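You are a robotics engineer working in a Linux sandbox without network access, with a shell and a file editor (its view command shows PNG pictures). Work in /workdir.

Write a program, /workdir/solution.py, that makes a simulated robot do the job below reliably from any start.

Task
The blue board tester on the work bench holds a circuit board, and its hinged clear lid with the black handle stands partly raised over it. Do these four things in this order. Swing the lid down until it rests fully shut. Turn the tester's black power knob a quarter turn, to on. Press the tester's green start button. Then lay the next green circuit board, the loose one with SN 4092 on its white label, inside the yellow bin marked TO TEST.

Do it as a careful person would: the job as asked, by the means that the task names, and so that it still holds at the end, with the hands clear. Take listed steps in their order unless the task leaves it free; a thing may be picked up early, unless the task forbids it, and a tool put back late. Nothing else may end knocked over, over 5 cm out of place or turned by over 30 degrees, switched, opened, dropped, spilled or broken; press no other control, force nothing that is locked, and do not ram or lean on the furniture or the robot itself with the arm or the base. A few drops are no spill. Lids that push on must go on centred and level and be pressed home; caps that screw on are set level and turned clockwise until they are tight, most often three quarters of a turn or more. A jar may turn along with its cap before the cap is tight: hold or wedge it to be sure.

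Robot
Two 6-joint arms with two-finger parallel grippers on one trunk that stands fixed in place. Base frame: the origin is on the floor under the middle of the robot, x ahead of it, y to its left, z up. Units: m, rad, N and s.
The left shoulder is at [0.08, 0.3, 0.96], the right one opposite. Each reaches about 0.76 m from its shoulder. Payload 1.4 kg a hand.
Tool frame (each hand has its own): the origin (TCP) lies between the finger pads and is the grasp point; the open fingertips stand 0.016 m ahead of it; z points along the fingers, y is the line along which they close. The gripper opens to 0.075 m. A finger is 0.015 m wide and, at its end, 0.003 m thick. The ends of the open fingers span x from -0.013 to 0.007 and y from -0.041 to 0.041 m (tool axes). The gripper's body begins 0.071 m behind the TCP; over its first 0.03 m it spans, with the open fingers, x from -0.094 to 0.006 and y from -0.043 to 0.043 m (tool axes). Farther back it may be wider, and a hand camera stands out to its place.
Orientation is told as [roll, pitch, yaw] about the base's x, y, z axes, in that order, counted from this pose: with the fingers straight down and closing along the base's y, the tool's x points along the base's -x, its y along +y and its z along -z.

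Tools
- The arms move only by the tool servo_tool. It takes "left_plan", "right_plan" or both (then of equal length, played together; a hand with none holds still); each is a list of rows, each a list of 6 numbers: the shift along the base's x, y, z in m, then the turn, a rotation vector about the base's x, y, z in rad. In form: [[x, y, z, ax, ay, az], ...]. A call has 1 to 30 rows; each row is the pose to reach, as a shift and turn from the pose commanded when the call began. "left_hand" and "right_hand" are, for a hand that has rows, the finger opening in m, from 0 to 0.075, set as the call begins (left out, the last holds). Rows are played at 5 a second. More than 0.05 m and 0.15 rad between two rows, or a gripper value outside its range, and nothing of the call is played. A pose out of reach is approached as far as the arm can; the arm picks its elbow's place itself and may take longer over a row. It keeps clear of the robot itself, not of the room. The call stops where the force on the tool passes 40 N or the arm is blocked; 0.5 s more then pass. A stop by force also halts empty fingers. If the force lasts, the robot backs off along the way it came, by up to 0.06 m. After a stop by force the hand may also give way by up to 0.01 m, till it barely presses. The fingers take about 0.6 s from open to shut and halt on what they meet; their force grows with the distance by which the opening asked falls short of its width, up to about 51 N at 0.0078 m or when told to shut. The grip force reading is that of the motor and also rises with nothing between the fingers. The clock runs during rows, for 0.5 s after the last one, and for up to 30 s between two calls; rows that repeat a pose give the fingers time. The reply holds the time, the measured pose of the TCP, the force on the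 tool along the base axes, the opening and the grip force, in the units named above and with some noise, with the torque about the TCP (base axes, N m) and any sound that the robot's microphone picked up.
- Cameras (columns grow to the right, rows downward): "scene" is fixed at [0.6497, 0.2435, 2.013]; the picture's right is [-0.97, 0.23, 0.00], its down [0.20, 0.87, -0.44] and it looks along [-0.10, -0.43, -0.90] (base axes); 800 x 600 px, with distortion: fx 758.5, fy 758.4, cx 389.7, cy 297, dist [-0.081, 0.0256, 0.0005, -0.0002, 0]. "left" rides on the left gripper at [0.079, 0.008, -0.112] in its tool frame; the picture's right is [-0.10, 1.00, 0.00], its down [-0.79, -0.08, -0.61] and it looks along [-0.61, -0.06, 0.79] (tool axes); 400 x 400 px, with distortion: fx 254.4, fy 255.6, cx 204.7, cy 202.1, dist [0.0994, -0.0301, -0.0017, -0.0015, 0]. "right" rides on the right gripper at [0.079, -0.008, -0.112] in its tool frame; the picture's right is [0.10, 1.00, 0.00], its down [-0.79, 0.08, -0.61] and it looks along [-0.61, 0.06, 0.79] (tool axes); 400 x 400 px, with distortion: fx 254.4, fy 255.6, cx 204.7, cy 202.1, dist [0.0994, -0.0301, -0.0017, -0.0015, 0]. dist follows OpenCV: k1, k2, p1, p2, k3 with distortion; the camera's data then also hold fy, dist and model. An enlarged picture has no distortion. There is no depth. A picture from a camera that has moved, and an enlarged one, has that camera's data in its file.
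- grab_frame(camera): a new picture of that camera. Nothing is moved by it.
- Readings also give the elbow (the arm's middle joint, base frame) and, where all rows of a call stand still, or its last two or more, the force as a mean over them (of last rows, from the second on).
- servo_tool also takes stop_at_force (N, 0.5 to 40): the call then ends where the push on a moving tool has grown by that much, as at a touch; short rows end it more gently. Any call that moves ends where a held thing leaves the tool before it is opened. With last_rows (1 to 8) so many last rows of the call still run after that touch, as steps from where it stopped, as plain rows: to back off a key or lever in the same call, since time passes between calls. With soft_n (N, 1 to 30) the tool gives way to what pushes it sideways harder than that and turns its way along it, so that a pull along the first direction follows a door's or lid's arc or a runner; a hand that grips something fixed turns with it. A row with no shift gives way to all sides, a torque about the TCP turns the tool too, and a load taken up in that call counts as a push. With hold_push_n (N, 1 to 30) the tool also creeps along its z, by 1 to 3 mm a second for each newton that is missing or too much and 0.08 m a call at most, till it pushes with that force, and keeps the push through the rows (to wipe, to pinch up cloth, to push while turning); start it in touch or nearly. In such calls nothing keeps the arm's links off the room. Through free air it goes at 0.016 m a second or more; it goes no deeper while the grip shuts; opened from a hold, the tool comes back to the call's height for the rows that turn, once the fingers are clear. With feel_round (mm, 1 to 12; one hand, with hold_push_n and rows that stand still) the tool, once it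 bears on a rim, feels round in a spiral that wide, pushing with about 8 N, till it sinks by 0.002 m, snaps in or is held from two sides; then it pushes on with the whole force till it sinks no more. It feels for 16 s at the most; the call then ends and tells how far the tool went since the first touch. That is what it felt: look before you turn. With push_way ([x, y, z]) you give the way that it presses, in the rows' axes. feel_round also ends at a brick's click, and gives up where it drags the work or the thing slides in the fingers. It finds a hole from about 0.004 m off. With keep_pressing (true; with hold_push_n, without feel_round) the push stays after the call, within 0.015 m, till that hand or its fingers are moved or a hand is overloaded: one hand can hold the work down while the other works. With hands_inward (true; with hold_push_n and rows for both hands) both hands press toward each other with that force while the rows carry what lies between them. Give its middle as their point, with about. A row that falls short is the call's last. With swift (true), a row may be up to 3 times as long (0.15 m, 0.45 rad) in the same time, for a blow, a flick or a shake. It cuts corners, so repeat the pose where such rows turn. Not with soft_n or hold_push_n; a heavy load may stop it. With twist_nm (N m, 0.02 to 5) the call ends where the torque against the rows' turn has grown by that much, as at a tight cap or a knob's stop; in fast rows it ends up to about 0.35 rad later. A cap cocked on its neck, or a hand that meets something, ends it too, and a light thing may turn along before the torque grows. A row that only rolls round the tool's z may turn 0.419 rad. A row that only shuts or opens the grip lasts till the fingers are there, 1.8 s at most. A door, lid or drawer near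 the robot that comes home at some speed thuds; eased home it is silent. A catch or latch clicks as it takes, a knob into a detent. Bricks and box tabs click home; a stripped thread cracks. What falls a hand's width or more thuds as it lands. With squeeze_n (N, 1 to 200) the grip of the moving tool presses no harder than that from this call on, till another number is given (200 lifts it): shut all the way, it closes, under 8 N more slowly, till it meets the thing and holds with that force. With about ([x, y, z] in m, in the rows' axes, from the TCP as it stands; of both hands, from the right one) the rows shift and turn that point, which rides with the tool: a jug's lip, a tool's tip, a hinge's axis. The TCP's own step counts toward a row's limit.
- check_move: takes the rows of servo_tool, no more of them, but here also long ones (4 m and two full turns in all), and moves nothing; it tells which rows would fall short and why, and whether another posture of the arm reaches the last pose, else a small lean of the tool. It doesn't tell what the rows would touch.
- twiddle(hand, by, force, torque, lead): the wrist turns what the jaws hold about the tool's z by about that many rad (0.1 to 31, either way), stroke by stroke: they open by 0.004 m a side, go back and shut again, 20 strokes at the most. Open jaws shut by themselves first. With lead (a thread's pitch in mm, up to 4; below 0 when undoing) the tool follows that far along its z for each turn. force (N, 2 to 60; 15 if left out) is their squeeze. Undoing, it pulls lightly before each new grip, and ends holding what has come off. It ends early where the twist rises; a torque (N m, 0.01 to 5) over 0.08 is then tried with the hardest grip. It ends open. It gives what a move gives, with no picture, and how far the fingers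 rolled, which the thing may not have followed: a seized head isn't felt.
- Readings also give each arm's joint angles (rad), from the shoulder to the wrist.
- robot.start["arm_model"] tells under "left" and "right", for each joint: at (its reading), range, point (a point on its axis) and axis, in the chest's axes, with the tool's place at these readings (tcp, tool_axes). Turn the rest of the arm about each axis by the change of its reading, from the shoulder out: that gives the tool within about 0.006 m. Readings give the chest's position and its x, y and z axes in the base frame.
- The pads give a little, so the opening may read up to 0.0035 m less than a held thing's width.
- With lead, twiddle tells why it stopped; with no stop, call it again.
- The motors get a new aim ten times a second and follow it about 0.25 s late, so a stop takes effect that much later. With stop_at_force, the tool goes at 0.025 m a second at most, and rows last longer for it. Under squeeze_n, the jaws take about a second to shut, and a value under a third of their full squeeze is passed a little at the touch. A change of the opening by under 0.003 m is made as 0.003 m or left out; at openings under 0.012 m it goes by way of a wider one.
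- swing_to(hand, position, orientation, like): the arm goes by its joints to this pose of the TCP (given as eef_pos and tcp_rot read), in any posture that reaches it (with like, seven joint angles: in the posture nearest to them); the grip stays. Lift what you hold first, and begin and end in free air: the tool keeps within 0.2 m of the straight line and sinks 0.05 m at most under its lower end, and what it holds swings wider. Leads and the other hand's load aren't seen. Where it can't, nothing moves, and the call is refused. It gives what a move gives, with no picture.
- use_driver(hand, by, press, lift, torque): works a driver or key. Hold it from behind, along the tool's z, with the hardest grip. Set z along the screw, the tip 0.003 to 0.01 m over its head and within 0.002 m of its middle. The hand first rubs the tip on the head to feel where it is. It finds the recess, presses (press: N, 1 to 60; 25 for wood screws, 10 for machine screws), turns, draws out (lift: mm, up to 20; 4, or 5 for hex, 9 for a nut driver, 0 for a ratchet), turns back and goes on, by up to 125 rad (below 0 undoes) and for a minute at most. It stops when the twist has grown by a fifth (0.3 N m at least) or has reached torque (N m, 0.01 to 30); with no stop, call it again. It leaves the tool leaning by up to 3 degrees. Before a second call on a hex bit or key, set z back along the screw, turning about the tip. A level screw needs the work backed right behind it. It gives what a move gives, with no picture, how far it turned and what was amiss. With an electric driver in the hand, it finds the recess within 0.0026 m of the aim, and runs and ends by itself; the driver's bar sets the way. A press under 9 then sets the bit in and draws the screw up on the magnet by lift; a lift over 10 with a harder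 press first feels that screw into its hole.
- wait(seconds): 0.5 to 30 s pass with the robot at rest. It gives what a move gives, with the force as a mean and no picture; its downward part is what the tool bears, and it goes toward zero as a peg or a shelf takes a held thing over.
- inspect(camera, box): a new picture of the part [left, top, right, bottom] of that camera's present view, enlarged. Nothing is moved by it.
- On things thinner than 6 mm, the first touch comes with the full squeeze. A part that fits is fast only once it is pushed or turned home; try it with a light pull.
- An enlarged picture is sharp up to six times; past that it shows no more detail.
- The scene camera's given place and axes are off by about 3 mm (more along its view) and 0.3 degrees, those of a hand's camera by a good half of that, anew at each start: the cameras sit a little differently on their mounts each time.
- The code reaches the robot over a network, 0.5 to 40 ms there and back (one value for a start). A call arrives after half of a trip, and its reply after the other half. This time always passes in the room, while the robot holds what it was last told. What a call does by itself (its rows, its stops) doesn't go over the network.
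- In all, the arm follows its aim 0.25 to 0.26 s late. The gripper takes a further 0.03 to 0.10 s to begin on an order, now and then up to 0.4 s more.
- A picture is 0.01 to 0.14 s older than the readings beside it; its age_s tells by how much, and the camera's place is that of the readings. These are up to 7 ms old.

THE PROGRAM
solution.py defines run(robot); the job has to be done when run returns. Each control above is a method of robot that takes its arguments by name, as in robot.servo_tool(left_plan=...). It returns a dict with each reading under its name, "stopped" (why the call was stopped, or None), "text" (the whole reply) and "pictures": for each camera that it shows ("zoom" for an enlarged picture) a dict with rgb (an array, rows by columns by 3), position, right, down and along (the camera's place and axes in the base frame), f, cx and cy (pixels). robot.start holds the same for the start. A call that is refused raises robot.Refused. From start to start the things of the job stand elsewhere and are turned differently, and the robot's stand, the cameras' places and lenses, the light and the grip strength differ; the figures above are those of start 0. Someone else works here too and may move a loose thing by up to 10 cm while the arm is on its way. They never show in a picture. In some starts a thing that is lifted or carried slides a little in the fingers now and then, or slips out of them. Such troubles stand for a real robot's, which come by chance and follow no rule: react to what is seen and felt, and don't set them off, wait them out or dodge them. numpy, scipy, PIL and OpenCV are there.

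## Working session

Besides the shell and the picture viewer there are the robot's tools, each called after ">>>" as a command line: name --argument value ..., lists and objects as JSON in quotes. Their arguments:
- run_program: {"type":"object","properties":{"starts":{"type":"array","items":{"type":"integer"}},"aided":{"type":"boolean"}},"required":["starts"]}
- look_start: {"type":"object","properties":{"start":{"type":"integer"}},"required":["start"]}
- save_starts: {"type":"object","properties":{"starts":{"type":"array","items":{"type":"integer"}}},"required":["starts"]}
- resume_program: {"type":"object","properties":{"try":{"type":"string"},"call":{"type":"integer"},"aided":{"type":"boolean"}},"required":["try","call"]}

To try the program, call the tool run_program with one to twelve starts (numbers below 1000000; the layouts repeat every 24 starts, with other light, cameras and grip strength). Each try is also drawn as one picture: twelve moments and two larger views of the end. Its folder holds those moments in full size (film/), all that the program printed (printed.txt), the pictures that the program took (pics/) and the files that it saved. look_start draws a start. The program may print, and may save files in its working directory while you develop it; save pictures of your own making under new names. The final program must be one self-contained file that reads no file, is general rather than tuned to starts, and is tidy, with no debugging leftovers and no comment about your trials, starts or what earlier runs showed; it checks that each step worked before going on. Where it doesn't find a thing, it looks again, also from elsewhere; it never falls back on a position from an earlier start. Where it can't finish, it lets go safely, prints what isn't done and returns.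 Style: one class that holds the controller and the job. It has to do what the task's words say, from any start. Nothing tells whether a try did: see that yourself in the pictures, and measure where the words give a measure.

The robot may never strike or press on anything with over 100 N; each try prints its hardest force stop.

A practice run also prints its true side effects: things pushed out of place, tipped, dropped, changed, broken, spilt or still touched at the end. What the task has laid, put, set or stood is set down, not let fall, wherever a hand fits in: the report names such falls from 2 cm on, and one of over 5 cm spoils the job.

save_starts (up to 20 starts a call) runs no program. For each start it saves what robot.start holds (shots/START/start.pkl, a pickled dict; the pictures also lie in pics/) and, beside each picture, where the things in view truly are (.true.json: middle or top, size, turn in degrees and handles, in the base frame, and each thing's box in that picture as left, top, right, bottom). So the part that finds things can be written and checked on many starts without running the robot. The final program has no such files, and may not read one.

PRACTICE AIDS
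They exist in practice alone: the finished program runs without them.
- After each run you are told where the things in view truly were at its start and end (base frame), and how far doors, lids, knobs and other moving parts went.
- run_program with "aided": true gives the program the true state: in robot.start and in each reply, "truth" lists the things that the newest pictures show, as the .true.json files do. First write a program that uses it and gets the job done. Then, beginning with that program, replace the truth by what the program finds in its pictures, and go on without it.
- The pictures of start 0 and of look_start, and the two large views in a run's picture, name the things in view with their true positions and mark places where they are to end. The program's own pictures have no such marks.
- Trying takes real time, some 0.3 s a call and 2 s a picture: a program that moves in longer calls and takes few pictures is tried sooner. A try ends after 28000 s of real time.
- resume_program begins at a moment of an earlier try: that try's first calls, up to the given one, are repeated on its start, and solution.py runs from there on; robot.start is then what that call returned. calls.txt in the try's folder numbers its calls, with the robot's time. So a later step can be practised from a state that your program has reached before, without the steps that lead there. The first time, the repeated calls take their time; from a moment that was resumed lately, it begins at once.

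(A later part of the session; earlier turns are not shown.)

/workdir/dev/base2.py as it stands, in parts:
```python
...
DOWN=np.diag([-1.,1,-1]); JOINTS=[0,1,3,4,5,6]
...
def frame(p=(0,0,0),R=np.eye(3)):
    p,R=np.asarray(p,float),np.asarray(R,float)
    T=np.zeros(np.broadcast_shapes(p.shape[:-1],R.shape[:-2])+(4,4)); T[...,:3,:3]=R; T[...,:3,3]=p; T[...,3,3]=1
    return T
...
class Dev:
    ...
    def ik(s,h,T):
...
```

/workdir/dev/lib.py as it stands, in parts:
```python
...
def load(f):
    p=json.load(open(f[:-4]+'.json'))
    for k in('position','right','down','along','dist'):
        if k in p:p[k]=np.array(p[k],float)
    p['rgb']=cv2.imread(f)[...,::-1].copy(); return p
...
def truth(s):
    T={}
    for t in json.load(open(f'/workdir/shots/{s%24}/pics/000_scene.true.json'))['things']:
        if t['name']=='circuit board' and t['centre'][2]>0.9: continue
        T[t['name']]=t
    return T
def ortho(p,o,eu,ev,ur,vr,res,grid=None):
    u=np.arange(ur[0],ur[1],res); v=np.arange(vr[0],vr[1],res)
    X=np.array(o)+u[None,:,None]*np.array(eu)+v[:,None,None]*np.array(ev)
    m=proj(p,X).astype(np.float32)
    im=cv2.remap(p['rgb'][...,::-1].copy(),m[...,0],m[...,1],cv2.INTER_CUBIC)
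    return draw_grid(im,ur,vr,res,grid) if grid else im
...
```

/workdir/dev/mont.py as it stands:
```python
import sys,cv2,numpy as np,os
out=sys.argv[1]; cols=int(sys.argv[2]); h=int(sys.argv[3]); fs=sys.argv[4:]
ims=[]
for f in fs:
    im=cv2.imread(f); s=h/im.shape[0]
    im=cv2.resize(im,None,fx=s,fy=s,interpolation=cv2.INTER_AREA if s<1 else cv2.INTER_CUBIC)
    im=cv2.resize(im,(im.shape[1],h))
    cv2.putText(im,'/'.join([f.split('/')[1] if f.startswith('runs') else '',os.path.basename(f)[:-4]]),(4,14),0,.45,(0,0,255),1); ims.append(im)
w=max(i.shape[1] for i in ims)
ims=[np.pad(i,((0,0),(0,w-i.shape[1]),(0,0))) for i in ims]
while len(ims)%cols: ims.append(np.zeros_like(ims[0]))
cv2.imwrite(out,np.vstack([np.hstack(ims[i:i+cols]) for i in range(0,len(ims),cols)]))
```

>>> run_program --starts '[13]' --aided true

```text
start 13: the program ran to its end; ended at 53 s after 74 calls; force stops 0; side effects: none; picture: runs/008_start13/film.png
truly, at the start (base frame, m): tester lid middle [0.812, -0.15, 1.056], turned to 35.0 degrees (shut 0.0, open 100.0); tester power switch middle [0.647, -0.24, 0.966], turned to 0.0 degrees (shut 0.0, open 90.0); green start button middle [0.645, -0.06, 0.961], slid to -0.0 (shut 0.0, open 0.004); circuit board middle [0.452, -0.045, 0.887], turned 63.0 degrees; test bin top [0.459, -0.219, 0.884], turned -26.0 degrees; to test bin middle [0.459, -0.219, 0.91], turned -26.0 degrees; passed bin middle [0.68, 0.35, 0.91], turned -180.0 degrees; circuit board middle [0.668, -0.498, 0.918], turned 179.0 degrees; yellow read button middle [0.745, 0.222, 0.914], slid to -0.0 (shut 0.0, open 0.004); rework bin middle [0.68, 0.485, 0.91], turned -180.0 degrees
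truly, at the end (base frame, m): tester lid middle [0.812, -0.15, 1.056], turned to 35.0 degrees (shut 0.0, open 100.0); tester power switch middle [0.647, -0.24, 0.966], turned to 89.6 degrees (shut 0.0, open 90.0); green start button middle [0.645, -0.06, 0.961], slid to -0.0 (shut 0.0, open 0.004); circuit board middle [0.452, -0.045, 0.887], turned 63.0 degrees; circuit board middle [0.79, -0.15, 0.97], turned 180.0 degrees; to test bin middle [0.459, -0.219, 0.91], turned -26.0 degrees; yellow read button middle [0.745, 0.222, 0.914], slid to -0.0 (shut 0.0, open 0.004); board tester cord middle [0.98, 0.022, 0.895]; passed bin middle [0.68, 0.35, 0.91], turned -180.0 degrees; board tester plug middle [1.063, 0.05, 0.98], turned -90.0 degrees; rework bin middle [0.68, 0.485, 0.91], turned -180.0 degrees
truly, parts that move: tester lid turns from 0 (shut) to 100 (open) degrees: 35 at the start, 35 to 35 on the way, 35 at the end; tester power switch turns from 0 (shut) to 90 (open) degrees: 0 at the start, 0 to 90 on the way, 89.6 at the end; green start button slides from 0 (shut) to 4 (open) mm: -0 at the start, -0 to 4 on the way, -0 at the end; yellow read button slides from 0 (shut) to 4 (open) mm: -0 at the start, -0 to -0 on the way, -0 at the end
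5.5  1.0 -0.5] gap 0.0 [35.0, 38.6, -0.0] 
x-21 p [-30.0  10.9  31.9] err [-0.7 -0.2  2.5] F [-9.1 -0.6 -1.7] gap 0.0 [35.0, 38.6, -0.0] 
x-17 p [-27.2  12.1  30.3] err [-1.9  1.0  0.9] F [-12.6  -0.9  -2.3] gap 0.0 [35.0, 41.6, -0.0] 
x-13 p [-24.4  13.6  30.1] err [-3.1  2.5  0.7] F [-7.4  0.1 -2.1] gap 0.0 [35.0, 51.2, -0.0] 
x-9 p [-20.5  15.5  30.1] err [-3.2  4.4  0.7] F [-1.8  1.5  1.7] gap 0.0 [35.0, 63.1, -0.0] 
x-5 p [-14.9  17.4  29.6] err [-1.6  6.3  0.2] F [-11.5  -1.6  -3.0] gap 0.0 [35.0, 90.0, -0.0] click
x-1 p [-13.0  17.9  29.9] err [-3.7  6.8  0.5] F [-7.7  0.0 -0.9] gap 0.0 [35.0, 90.0, -0.0] 
x3 p [-10.1  18.7  30.0] err [-4.8  7.6  0.6] F [-11.3   0.2  -2.9] gap 0.0 [35.0, 90.0, -0.0] 
x7 p [-6.8 19.4 30.1] err [-5.5  8.3  0.7] F [-11.6   0.1  -2.5] gap 0.0 [35.0, 90.0, -0.0] 
x11 p [-3.0 20.4 30.3] err [-5.7  9.3  0.9] F [-10.8   0.5  -1.4] gap 0.0 [35.0, 90.0, -0.0] 
off p [-37.3  13.3  66.5] err [1.0 2.2 1.1] F [ 3.1 -0.6 -3.3] gap 0.0 [35.0, 89.6, -0.0] 
hover p [-12.3  -1.8  25.6] err [-1.5  1.6 -0.7] F [10.9  7.1  3.0] gap 0.0 [35.0, 89.6, -0.0] 
   settle p [-12.4  -4.4  26.3] err [-1.6 -1.0 -0.0] F [-9.0 -4.7 -2.9] gap 0.0 [35.0, 89.6, -0.0] 
   settle p [-9.0 -4.5 27.4] err [ 1.8 -1.1  1.1] F [-6.6 -3.6 -2.8] gap 0.0 [35.0, 89.6, -0.0] 
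   settle p [-13.2  -2.5  20.8] err [-2.4  0.9 -5.5] F [ 1.8  1.9 -0.8] gap 0.0 [35.0, 89.6, -0.0] 
   settle p [-9.7 -5.1 26.8] err [ 1.1 -1.7  0.5] F [-0.4 -0.8 -1.0] gap 0.0 [35.0, 89.6, -0.0] 
z5 p [-10.1  -5.9  19.6] err [ 0.7 -2.5  3.3] F [8.9 5.1 1.4] gap 0.0 [35.0, 89.6, -0.0] 
z-1 p [-8.1 -5.0 16.6] err [ 2.7 -1.6  6.3] F [-4.4 -1.5 -1.8] gap 0.0 [35.0, 89.6, -0.0] 
z-7 p [-7.4 -3.3 14.2] err [3.4 0.1 9.9] F [-6.7 -4.5  0.1] gap 0.0 [35.0, 89.6, 0.0009] click
z-13 p [-6.7 -3.9 10.5] err [ 4.1 -0.5 12.2] F [0.1 1.5 4.5] gap 0.0 [35.0, 89.6, 0.0039] click
z-19 p [-7.0 -4.0 10.0] err [ 3.8 -0.6 17.7] F [-7.0 -2.5  3.6] gap 0.0 [35.0, 89.6, 0.004] 
z-25 p [-6.7 -4.1  9.8] err [ 4.1 -0.7 23.5] F [0.1 0.3 9.2] gap 0.0 [35.0, 89.6, 0.004] 
z-31 p [-6.7 -4.1  9.1] err [ 4.1 -0.7 28.8] F [-1.7 -0.3  9.9] gap 0.0 [35.0, 89.6, 0.004] 
z-37 p [-6.7 -4.2  8.7] err [ 4.1 -0.8 34.4] F [-2.1  0.3 10.5] gap 0.0 [35.0, 89.6, 0.004] 
z-43 p [-6.7 -3.9  8.6] err [ 4.1 -0.5 40.3] F [-3.9 -0.4 11.1] gap 0.0 [35.0, 89.6, 0.004] 
z-49 p [-6.8 -3.9  8.1] err [ 4.0 -0.5 45.8] F [-4.9 -0.9 12.7] gap 0.0 [35.0, 89.6, 0.004] 
 p [-8.7 -6.0 49.7] err [ 2.1 -2.6 -1.6] F [-5.2 -1.9 -0.8] gap 0.0 [35.0, 89.6, -0.0]
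```

```bash
cd /workdir; head -40 runs/008_start13/printed.txt | tr -s ' '; python3 dev/mont.py dev/m.png 5 290 runs/008_start13/pics/*_zoom.png $(ls runs/008_start13/pics/*_right.png | tail -n +2)
```

```text
 p [-352.8 -135.6 45.7] err [0.2 0.6 0.7] F [-2.8 1.5 -3.3] gap 0.0 [35.0, 0.0, -0.0] 
swing p [-64.7 -12.9 100.9] err [3.6 3.0 5.5] F [-7.1 -1.2 -2.8] gap 0.0 [35.0, 0.0, -0.0] 
 settle p [-69.4 -18.7 91.1] err [-1.1 -2.8 -4.3] F [-0.6 1.0 1.5] gap 0.0 [35.0, 0.0, -0.0] 
 settle p [-67.6 -17.6 94.8] err [ 0.7 -1.7 -0.6] F [-0.6 0.7 -1.8] gap 0.0 [35.0, 0.0, -0.0] 
 settle p [-68.1 -16.6 95.0] err [ 0.2 -0.7 -0.4] F [ 1.0 1.0 -2.0] gap 0.0 [35.0, 0.0, -0.0] 
hover p [-24.8 -20.1 50.9] err [-0.5 -1.2 0.5] F [-8.8 0.3 -2.1] gap 0.0 [35.0, 0.0, -0.0] 
 settle p [-20.8 -17.9 53.6] err [3.5 1.0 3.2] F [-4.8 -1.6 -1.6] gap 0.0 [35.0, 0.0, -0.0] 
 settle p [-24.9 -19.1 43.8] err [-0.6 -0.2 -6.6] F [ 5.8 0.8 -0.4] gap 0.0 [35.0, 0.0, -0.0] 
 settle p [-24.4 -21.5 47.3] err [-0.1 -2.6 -3.1] F [-1.0 0.9 -2.9] gap 0.0 [35.0, 0.0, -0.0] 
 settle p [-23.9 -17.2 52.4] err [0.4 1.7 2.0] F [ 1.2 0.1 -1.8] gap 0.0 [35.0, 0.0, -0.0] 
down p [-24.5 -16.8 27.9] err [-0.2 2.1 -1.5] F [-2.0 -0.5 1.9] gap 0.0 [35.0, 0.0, -0.0] 
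 settle p [-25.3 -20.4 26.7] err [-1.0 -1.5 -2.7] F [ 3.5 -0.5 0.8] gap 0.0 [35.0, 0.0, -0.0] 
 settle p [-23.6 -19.4 29.8] err [ 0.7 -0.5 0.4] F [ 4.8 1.1 -1.1] gap 0.0 [35.0, 0.0, -0.0] 
y-12 p [-23.1 -13.7 31.3] err [ 1.2 -0.8 1.9] F [-1.0 -0.8 -1.2] gap 0.0 [35.0, 0.0, -0.0] 
y-8 p [-22.6 -9.5 33.9] err [ 1.7 -0.6 4.5] F [-3.2 0.0 -0.6] gap 0.0 [35.0, 0.0, -0.0] 
y-4 p [-23.0 -5.7 33.8] err [ 1.3 -0.8 4.4] F [-3.2 -0.8 0.1] gap 0.0 [35.0, 0.2, -0.0] 
y0 p [-23.0 -5.2 33.7] err [ 1.3 -4.3 4.3] F [-5.5 -1.6 -0.9] gap 0.0 [35.0, 0.2, -0.0] 
y4 p [-23.2 -4.3 33.5] err [ 1.1 -7.4 4.1] F [-9.7 -2.6 -1.7] gap 0.0 [35.0, 0.2, -0.0] 
y8 p [-23.1 -3.5 33.8] err [ 1.2 -10.6 4.4] F [-7.0 -3.3 -0.2] gap 0.0 [35.0, 0.7, -0.0] 
y12 p [-23.2 -2.9 33.9] err [ 1.1 -14.0 4.5] F [-6.5 -4.6 -0.4] gap 0.0 [35.0, 1.2, -0.0] 
y16 p [-23.4 -2.4 33.4] err [ 0.9 -17.5 4.0] F [-5.7 -4.1 0.3] gap 0.0 [35.0, 1.8, -0.0] 
y20 p [-23.5 -1.9 33.5] err [ 0.8 -21.0 4.1] F [-6.3 -5.3 -0.4] gap 0.0 [35.0, 2.2, -0.0] 
y24 p [-23.3 -1.3 34.0] err [ 1.0 -24.4 4.6] F [-8.0 -5.1 -0.8] gap 0.0 [35.0, 2.8, -0.0] 
y28 p [-23.4 -0.9 33.9] err [ 0.9 -28.0 4.5] F [-7.3 -6.0 -0.3] gap 0.0 [35.0, 3.0, -0.0] 
y32 p [-23.6 0.3 33.8] err [ 0.7 -30.8 4.4] F [-8.3 -6.5 -0.2] gap 0.0 [35.0, 5.7, -0.0] 
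y36 p [-23.5 0.8 33.8] err [ 0.8 -34.3 4.4] F [-8.1 -6.5 0.0] gap 0.0 [35.0, 6.1, -0.0] 
back p [-30.9 -3.0 34.0] err [ 2.4 -14.1 4.6] F [-6.4 -1.9 -2.2] gap 0.0 [35.0, 1.2, -0.0] 
 settle p [-31.0 -1.6 33.9] err [ 2.3 -12.7 4.5] F [-4.9 -3.3 0.1] gap 0.0 [35.0, 2.6, -0.0] 
 settle p [-32.6 9.2 31.8] err [ 0.7 -1.9 2.4] F [ 0.4 -1.4 2.7] gap 0.0 [35.0, 38.1, -0.0] 
 settle p [-40.7 35.1 18.8] err [ -7.4 24.0 -10.6] F [-1.6 -0.2 0.2] gap 0.0 [35.0, 38.6, -0.0] 
 settle p [-35.8 10.4 20.8] err [-2.5 -0.7 -8.6] F [ 5.5 1.0 -0.5] gap 0.0 [35.0, 38.6, -0.0] 
x-21 p [-30.0 10.9 31.9] err [-0.7 -0.2 2.5] F [-9.1 -0.6 -1.7] gap 0.0 [35.0, 38.6, -0.0] 
x-17 p [-27.2 12.1 30.3] err [-1.9 1.0 0.9] F [-12.6 -0.9 -2.3] gap 0.0 [35.0, 41.6, -0.0] 
x-13 p [-24.4 13.6 30.1] err [-3.1 2.5 0.7] F [-7.4 0.1 -2.1] gap 0.0 [35.0, 51.2, -0.0] 
x-9 p [-20.5 15.5 30.1] err [-3.2 4.4 0.7] F [-1.8 1.5 1.7] gap 0.0 [35.0, 63.1, -0.0] 
x-5 p [-14.9 17.4 29.6] err [-1.6 6.3 0.2] F [-11.5 -1.6 -3.0] gap 0.0 [35.0, 90.0, -0.0] click
x-1 p [-13.0 17.9 29.9] err [-3.7 6.8 0.5] F [-7.7 0.0 -0.9] gap 0.0 [35.0, 90.0, -0.0] 
x3 p [-10.1 18.7 30.0] err [-4.8 7.6 0.6] F [-11.3 0.2 -2.9] gap 0.0 [35.0, 90.0, -0.0] 
x7 p [-6.8 19.4 30.1] err [-5.5 8.3 0.7] F [-11.6 0.1 -2.5] gap 0.0 [35.0, 90.0, -0.0] 
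x11 p [-3.0 20.4 30.3] err [-5.7 9.3 0.9] F [-10.8 0.5 -1.4] gap 0.0 [35.0, 90.0, -0.0] 
```

View /workdir/dev/m.png

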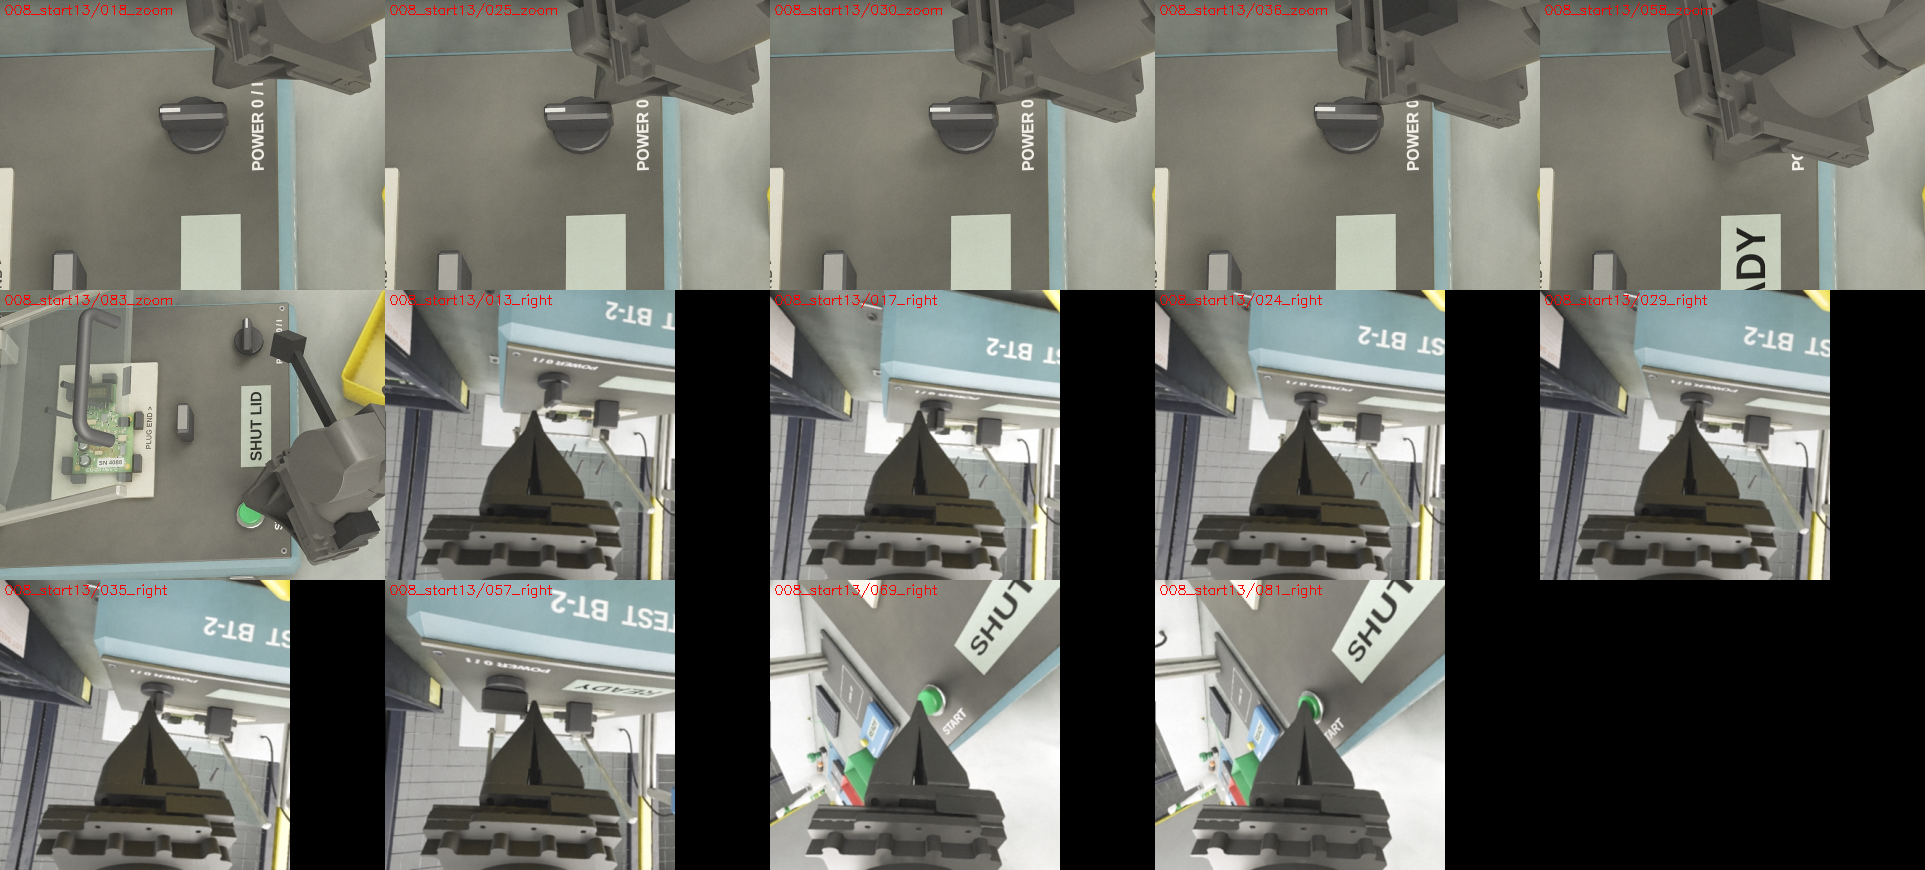

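```bash
cd /workdir/dev; cat > t7.py <<'E'
from base2 import *
class R: start=pickle.load(open('/workdir/shots/0/start.pkl','rb'))
d=Dev(R)
def hand(h,gap):
    cy=.009 if h=='left' else -.009
    P=[[.087,cy,-.12,.019],[.05,cy/2,-.12,.007],[.02,0,-.12,.007],[-.0445,0,-.115,.032],[-.0445,0,-.165,.036],[-.085,0,-.165,.035]]
    P+=[[x,y,z,.003] for x in(-.094,.006) for y in(-.046,.046) for z in(-.065,-.09)]
    P+=[[x,s*(gap/2+t),z,0] for s in(1,-1) for z,x0,t in((-.02,-.038,.013),(-.055,-.095,.031)) for x in(x0,.007)]
    return np.array(P)
def clear(T,P,boxes):
    X=np.einsum('kij,nj->kni',T[:,:3,:3],P[:,:3])+T[:,None,:3,3]
    return np.min([(np.linalg.norm(np.maximum(np.maximum(lo-X,X-hi),0),axis=2)-P[:,3]).min(1) for lo,hi in boxes],0)
for h,ky in(('right',-.39),('right',-.34),('right',-.29),('right',-.24),('right',-.19),('right',-.09),('left',0.01),('left',.06),('left',.16),('left',.26),('left',.31)):
    y=ky+.09; boxes=[([0,-1,0],[1,1,.94]),([.6,y-.14,0],[.92,y+.14,.955]),([.705,y-.107,0],[.9,y+.107,1.003]),([.709,y-.062,0],[.723,y+.062,1.042])]
    out=[]
    for al in(0,15,30,45,60,75,90):
        ta,th=[a.ravel() for a in np.meshgrid(np.arange(-50,51,2.5),np.arange(-30,76,2.5))]
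        Rs=Rot.from_euler('ZXY',np.c_[-al+0*ta,ta,-th],degrees=True).as_matrix()@DOWN
        T=frame(np.array([.647,ky,.963])-Rs@[.004,0,.016],Rs); q,e=d.ik(h,T); c=clear(T,hand(h,.012),boxes)
        ok=(e<3e-4)&(c>.012)&(q[:,2]>.55)
        if not ok.any(): out.append('%d: none'%al); continue
        i=np.argmin(np.where(ok,abs(ta)+abs(th)*.01,1e9)); out.append('%d: t%d l%d'%(al,ta[i],th[i]))
    print(h,ky,' | '.join(out))
E
time python3 t7.py
```

```text
right -0.39 0: t0 l40 | 15: t0 l40 | 30: t0 l42 | 45: t0 l45 | 60: t0 l55 | 75: t17 l45 | 90: t27 l15
right -0.34 0: t0 l37 | 15: t0 l40 | 30: t0 l42 | 45: t0 l47 | 60: t5 l52 | 75: t20 l40 | 90: t27 l2
right -0.29 0: t0 l37 | 15: t0 l40 | 30: t0 l42 | 45: t0 l50 | 60: t7 l55 | 75: t22 l35 | 90: t27 l0
right -0.24 0: t0 l40 | 15: t0 l40 | 30: t0 l45 | 45: t0 l55 | 60: t15 l50 | 75: t25 l32 | 90: t27 l0
right -0.19 0: t0 l40 | 15: t0 l42 | 30: t0 l50 | 45: t5 l55 | 60: t20 l47 | 75: t30 l0 | 90: t27 l0
right -0.09 0: t0 l47 | 15: t0 l52 | 30: t7 l55 | 45: t22 l47 | 60: t32 l20 | 75: t35 l0 | 90: t27 l-22
left 0.01 0: t0 l55 | 15: t0 l52 | 30: t0 l52 | 45: t0 l55 | 60: t7 l55 | 75: t22 l50 | 90: t30 l47
left 0.06 0: t0 l50 | 15: t0 l47 | 30: t0 l47 | 45: t0 l50 | 60: t2 l55 | 75: t17 l50 | 90: t27 l45
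left 0.16 0: t0 l42 | 15: t0 l42 | 30: t0 l42 | 45: t0 l47 | 60: t2 l52 | 75: t15 l50 | 90: t27 l25
left 0.26 0: t0 l37 | 15: t0 l40 | 30: t0 l42 | 45: t0 l47 | 60: t5 l52 | 75: t20 l40 | 90: t27 l2
left 0.31 0: t0 l37 | 15: t0 l40 | 30: t0 l42 | 45: t0 l50 | 60: t7 l55 | 75: t22 l35 | 90: t27 l0
real	0m15.189s
user	0m14.989s
sys	0m0.293s
```

```bash
cd /workdir; cat > dev/t8.py <<'E'
from lib import *
ims=[]
for s in (2,7,14,16):
    T=truth(s); b=T['to test bin']; a=np.radians(b['yaw'])
    p=load(f'/workdir/runs/004_start{s}/pics/005_zoom.png')
    ex=np.array([np.cos(a),np.sin(a),0]); ey=np.array([-np.sin(a),np.cos(a),0])
    ims.append(ortho(p,[*b['centre'][:2],0.94],ex,-ey,(-.105,.105),(-.085,.085),0.00045,0.02))
    v=p['position']-np.array(b['centre']); print(s,v@ex/v[2],v@ey/v[2])
p=load('/workdir/runs/006_start11/pics/030_zoom.png')
a=ortho(p,[.895,-.1,.996],[0,-1,0],[-1,0,0],(-.14,.14),(-.02,.22),0.0003,0.01)
p=load('/workdir/runs/004_start20/pics/006_zoom.png'); c,s=np.cos(np.radians(35)),np.sin(np.radians(35))
b=ortho(p,[.895,-.1,.996],[0,-1,0],[-c,0,s],(-.14,.14),(-.02,.22),0.0003,0.01)
A=np.hstack(ims); B=np.hstack([a,b]); w=max(A.shape[1],B.shape[1])
cv2.imwrite('m.png',np.vstack([np.pad(x,((0,0),(0,w-x.shape[1]),(0,0))) for x in(A,B)]))
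E
cd dev; python3 t8.py
```

```text
2 0.1863231477858378 0.03246029603824275
7 -0.032749249231985536 0.09997072118047855
14 0.19803161257841256 -0.416043548855195
16 0.2043493547428326 0.191991970340784
```

View /workdir/dev/m.png

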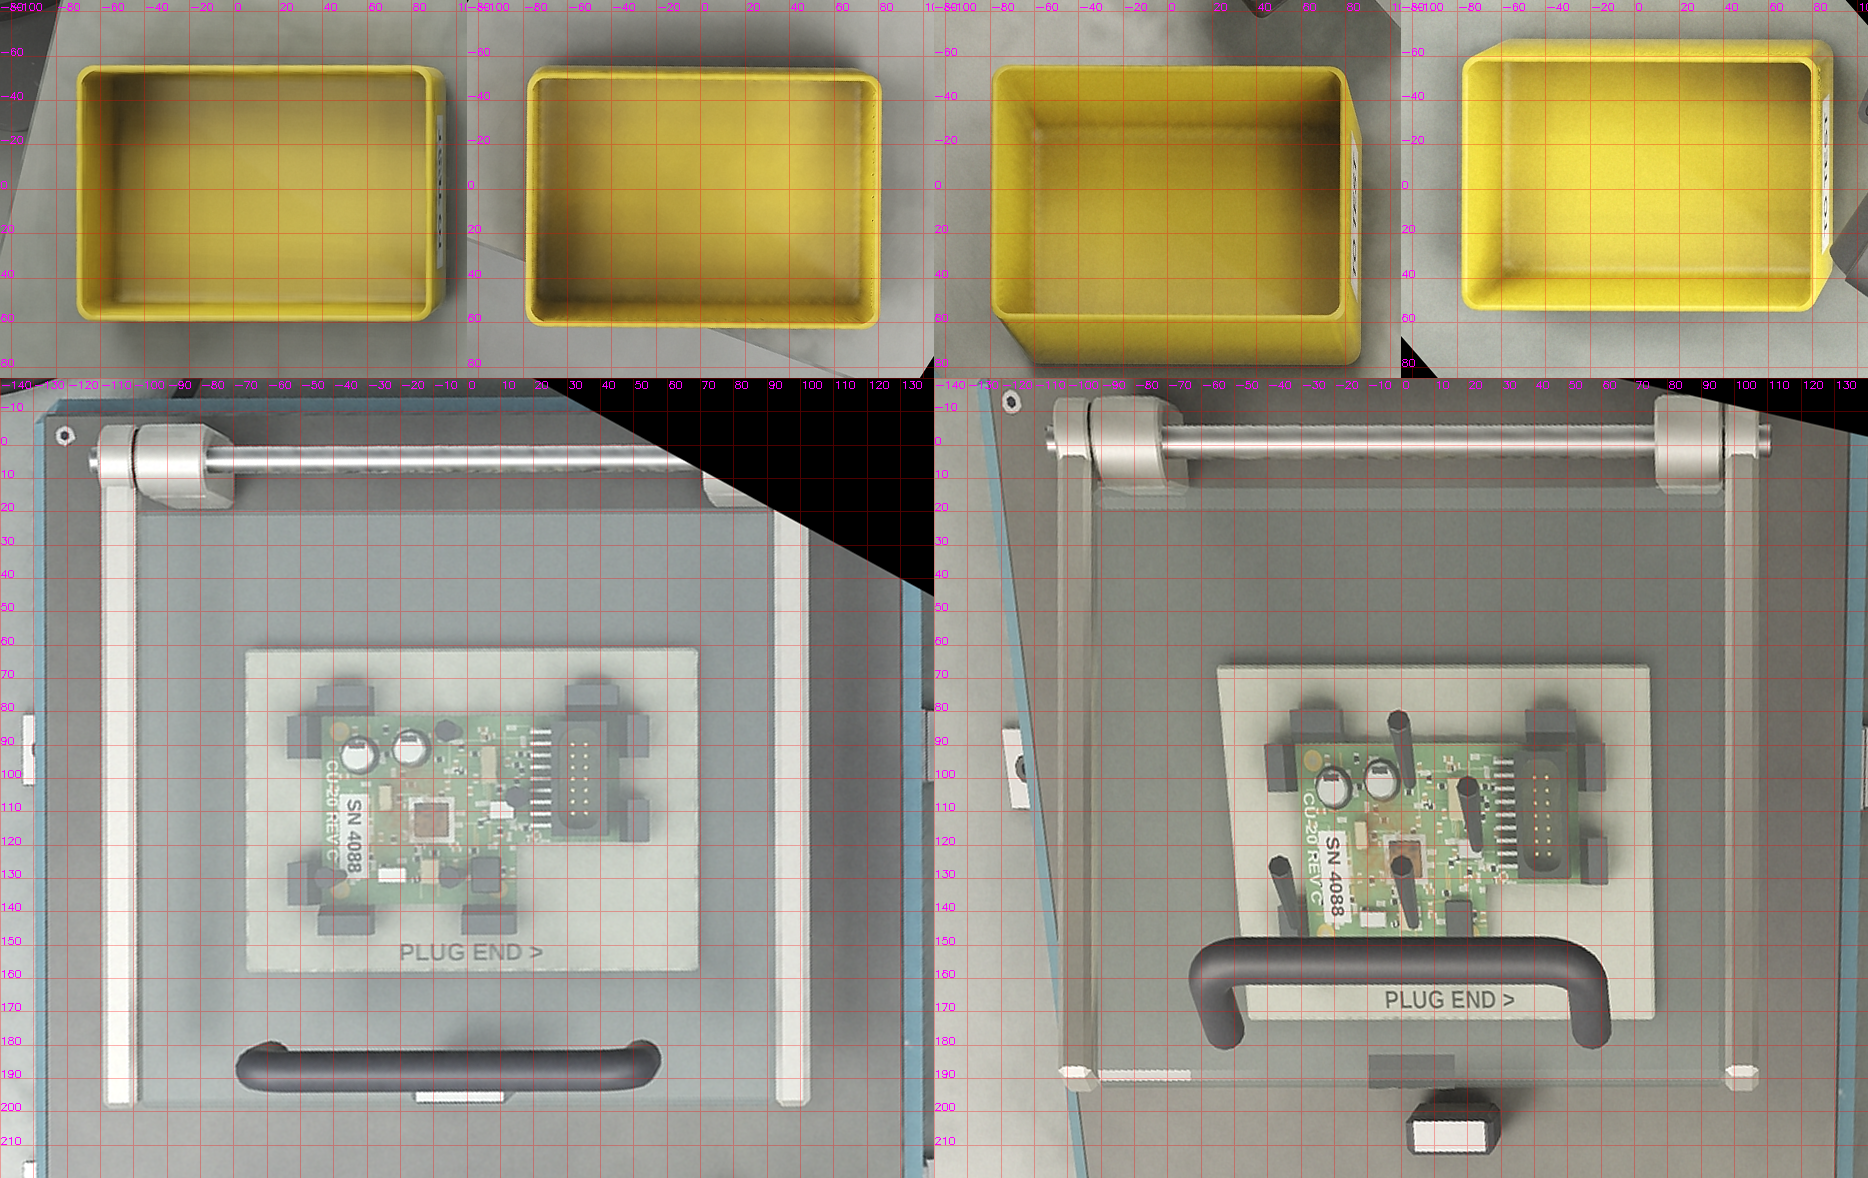

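```bash
cd /workdir; ls; ls dev runs; cat dev/lib.py; cat dev/vis.py
```

```text
dev
pics
runs
shots
solution.py
start0
dev:
ba_poses.pkl
base.py
base2.py
kin.py
lib.py
m.png
m2.png
mont.py
ov.py
ov0.png
ov1.png
ov2.png
ov2.py
ov3.png
t1.py
t2.py
t3.py
t4.py
t5.py
t6.py
t7.py
t8.py
vis.py

runs:
003_start0
003_start5
004_start14
004_start16
004_start2
004_start20
004_start4
004_start7
005_start7
006_start11
007_start13
008_start13
import json,pickle,numpy as np,cv2,glob,os
np.set_printoptions(precision=4,suppress=True,linewidth=170)
def load(f):
    p=json.load(open(f[:-4]+'.json'))
    for k in('position','right','down','along','dist'):
        if k in p:p[k]=np.array(p[k],float)
    p['rgb']=cv2.imread(f)[...,::-1].copy(); return p
def proj(p,X):
    d=np.asarray(X,float)-p['position']; z=d@p['along']; x=d@p['right']/z; y=d@p['down']/z
    if 'dist' in p:
        k1,k2,p1,p2,k3=p['dist']; r=x*x+y*y; g=1+k1*r+k2*r*r
        x,y=x*g+2*p1*x*y+p2*(r+2*x*x), y*g+p1*(r+2*y*y)+2*p2*x*y
    return np.stack([p['cx']+p['f']*x,p['cy']+p.get('fy',p['f'])*y],-1)
def truth(s):
    T={}
    for t in json.load(open(f'/workdir/shots/{s%24}/pics/000_scene.true.json'))['things']:
        if t['name']=='circuit board' and t['centre'][2]>0.9: continue
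        T[t['name']]=t
    return T
def ortho(p,o,eu,ev,ur,vr,res,grid=None):
    u=np.arange(ur[0],ur[1],res); v=np.arange(vr[0],vr[1],res)
    X=np.array(o)+u[None,:,None]*np.array(eu)+v[:,None,None]*np.array(ev)
    m=proj(p,X).astype(np.float32)
    im=cv2.remap(p['rgb'][...,::-1].copy(),m[...,0],m[...,1],cv2.INTER_CUBIC)
    return draw_grid(im,ur,vr,res,grid) if grid else im
def draw_grid(im,ur,vr,res,grid):
    ov=im.copy()
    for g in np.arange(np.ceil(ur[0]/grid),ur[1]/grid)*grid:
        x=int(round((g-ur[0])/res)); cv2.line(ov,(x,0),(x,im.shape[0]),(0,0,255),1); cv2.putText(im,'%d'%round(g*1e3),(x+1,10),0,.35,(255,0,255),1);cv2.putText(ov,'%d'%round(g*1e3),(x+1,10),0,.35,(255,0,255),1)
    for g in np.arange(np.ceil(vr[0]/grid),vr[1]/grid)*grid:
        y=int(round((g-vr[0])/res)); cv2.line(ov,(0,y),(im.shape[1],y),(0,0,255),1); cv2.putText(im,'%d'%round(g*1e3),(0,y-1),0,.35,(255,0,255),1);cv2.putText(ov,'%d'%round(g*1e3),(0,y-1),0,.35,(255,0,255),1)
    return cv2.addWeighted(im,.7,ov,.3,0)
import numpy as np, cv2
from scipy.spatial.transform import Rotation as Rot
from scipy.ndimage import map_coordinates
from scipy.optimize import least_squares
from lib import proj
def channels(rgb):
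    a=cv2.GaussianBlur(rgb.astype(np.float32),(0,0),0.7)+12
    r,g,b=a[...,0],a[...,1],a[...,2]; s=r+g+b
    return np.stack([s/3/s.mean()*3/0.35,(b-r)/s/0.05,(g-(r+b)/2)/s/0.04,((r+g)/2-b)/s/0.08])
LIGHT,BLUE,GREEN,YELLOW=range(4)
def edge(a,b,side,ch,step,tag=0):
    a,b=np.array(a,float),np.array(b,float); n=max(2,int(np.linalg.norm(b-a)/step)); t=(b-a)/np.linalg.norm(b-a)
    return [[*(a+(b-a)*(i+.5)/n),*t,*side,ch,tag] for i in range(n)]
def loop(pts,z,ch,step,sign=1,tag=0,closed=True):
    out=[]
    for a,b in list(zip(pts,pts[1:]+pts[:1]))[:len(pts)-(not closed)]:
        t=np.subtract(b,a)/np.linalg.norm(np.subtract(b,a))
        out+=edge([*a,z],[*b,z],[-t[1]*sign,t[0]*sign,0],ch,step,tag)
    return out
def rect(x0,x1,y0,y1): return [(x0,y0),(x1,y0),(x1,y1),(x0,y1)]
def ring(c,r,ch,n,tag=0):
    return [[c[0]+r*np.cos(a),c[1]+r*np.sin(a),c[2],-np.sin(a),np.cos(a),0,-np.cos(a),-np.sin(a),0,ch,tag] for a in np.arange(n)*2*np.pi/n]
def cam_pts(p,X): return (X-p['position'])@np.array([p['right'],p['down'],p['along']]).T
def match(p,C,S,R,t,w,mask=None):
    X=S[:,:3]@R.T+t; u=proj(p,X); T=proj(p,X+1e-4*S[:,3:6]@R.T)-u; N=proj(p,X+1e-4*S[:,6:9]@R.T)-u
    T/=np.linalg.norm(T,axis=1)[:,None]; n=np.c_[-T[:,1],T[:,0]]; n*=np.sign((n*N).sum(1))[:,None]
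    s=np.arange(-w-1.5,w+1.6,.5); P=u[:,None,None]+s[None,:,None,None]*n[:,None,None]+np.array([-1,0,1.])[None,None,:,None]*T[:,None,None]
    v=map_coordinates(C,[np.broadcast_to(S[:,9,None,None],P.shape[:3]),P[...,1],P[...,0]],order=1,mode='nearest').mean(2)
    g=v[:,4:]-v[:,:-4]; ss=s[2:-2]
    i=np.clip(np.argmax(g*np.exp(-.5*(ss/w)**2),1),1,len(ss)-2); k=np.arange(len(S))
    a,b,c=g[k,i-1],g[k,i],g[k,i+1]; off=ss[i]+.5*np.clip(.5*(a-c)/np.minimum(a-2*b+c,-1e-6),-1,1)
    H,W=C.shape[1:]; cp=cam_pts(p,X)
    vis=(u[:,0]>4)&(u[:,1]>4)&(u[:,0]<W-5)&(u[:,1]<H-5)&(cp[:,2]>.02)&(np.hypot(cp[:,0],cp[:,1])<1.3*cp[:,2])
    if mask is not None: vis&=mask[np.clip(u[:,1],0,H-1).astype(int),np.clip(u[:,0],0,W-1).astype(int)]==0
    return u+off[:,None]*n,n,vis&(b>.25),vis
def icp(p,C,S,R,t,ws=(8,5,3,2,2),mask=None):
    for w in ws:
        m,n,ok,vis=match(p,C,S,R,t,w,mask); c=(S[ok,:3]@R.T+t).mean(0)
        def mv(x): D=Rot.from_rotvec(x[:3]).as_matrix(); return D@R,D@(t-c)+c+x[3:]
        def f(x):
            R2,t2=mv(x); return np.r_[((proj(p,S[ok,:3]@R2.T+t2)-m[ok])*n[ok]).sum(1),x[:3]/.1,x[3:]/.02]
        r=least_squares(f,np.zeros(6),loss='cauchy',f_scale=w/4,x_scale=[.01]*3+[.001]*3); R,t=mv(r.x)
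    res=((proj(p,S[:,:3]@R.T+t)-m)*n).sum(1)
    return R,t,m,n,ok,vis,res
def score(p,C,S,Rs,ts,d,mask=None):
    H,W=C.shape[1:]; out=[]; ch=S[:,9].astype(int)
    for sg in(1,-1):
        X=np.einsum('kij,nj->kni',Rs,S[:,:3]+sg*d*S[:,6:9])+ts[:,None]; u=np.nan_to_num(proj(p,X))
        i=np.clip(u[...,1]+.5,0,H-1).astype(int); j=np.clip(u[...,0]+.5,0,W-1).astype(int)
        ok=(i>0)&(j>0)&(i<H-1)&(j<W-1)
        if mask is not None: ok&=mask[i,j]==0
        out.append(np.where(ok,C[ch,i,j],np.nan))
    return np.nan_to_num(np.clip(out[0]-out[1],-1,1)).mean(1)
def anneal(p,C,S,R,t,c,sr,sp,mask=None):
    rng=np.random.default_rng(0); x=np.zeros((1,6)); sig=np.array([sr]*3+[sp]*3)
    for d,k in((.006,1),(.005,.5),(.004,.3),(.003,.2),(.002,.1)):
        y=x[rng.integers(len(x),size=1500)]+rng.normal(size=(1500,6))*sig*k
        D=Rot.from_rotvec(y[:,:3]).as_matrix(); s=score(p,C,S,D@R,D@(t-c)+c+y[:,3:],d,mask)
        x=y[np.argsort(-s)[:15]]
    D=Rot.from_rotvec(x[0,:3]).as_matrix(); return D@R,D@(t-c)+c+x[0,3:]
def hand_mask(p,P,R,gap):
    m=np.zeros(p['rgb'].shape[:2],np.uint8)
    for sg in(1,-1):
        pts=[[x,sg*(gap/2+y),z] for z,x0,th in((.018,-.006,.005),(0,-.021,.009),(-.02,-.04,.015),(-.055,-.095,.033),(-.07,-.095,.033)) for x in(x0,.009) for y in(-.002,th)]
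        cv2.fillConvexPoly(m,cv2.convexHull(proj(p,np.array(pts)@R.T+P).astype(np.int32)),1)
    pts=[[x,y,z] for x in(-.095,.01) for y in(-.072,.072) for z in(-.06,-.09)]
    cv2.fillConvexPoly(m,cv2.convexHull(proj(p,np.array(pts)@R.T+P).astype(np.int32)),1)
    return m
def draw(p,S,R,t,ok,vis,mask=None,k=2):
    im=p['rgb'][...,::-1].copy()
    if mask is not None: im[mask>0,0]=120
    im=cv2.resize(im,None,fx=k,fy=k,interpolation=cv2.INTER_CUBIC)
    for u,o,v in zip(proj(p,S[:,:3]@R.T+t),ok,vis):
        if v: cv2.circle(im,tuple((((u+.5)*k-.5)*16).astype(int)),20,(0,0,255) if o else (255,0,255),-1,cv2.LINE_AA,4)
    return im
def tester(g=None):
    g=g or dict(dx0=-.135,dx1=-.105,dy=.0425,px=.154,py=.134,pz=0,bx0=-.02,bx1=.08,by=.07,bz=.006,gr=.0095,gz=.011,gx=-.115,gy=.09)
    S=loop(rect(g['dx0'],g['dx1'],-g['dy'],g['dy']),0,LIGHT,.004,tag=0)
    S+=loop([(.1,g['py']),(-g['px'],g['py']),(-g['px'],-g['py']),(.1,-g['py'])],g['pz'],BLUE,.008,-1,tag=1,closed=False)
    S+=loop([(g['bx1'],g['by']),(g['bx0'],g['by']),(g['bx0'],-g['by']),(g['bx1'],-g['by'])],g['bz'],LIGHT,.008,tag=2,closed=False)
    S+=ring([g['gx'],g['gy'],g['gz']],g['gr'],GREEN,16,tag=3)
    return np.array(S)
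```

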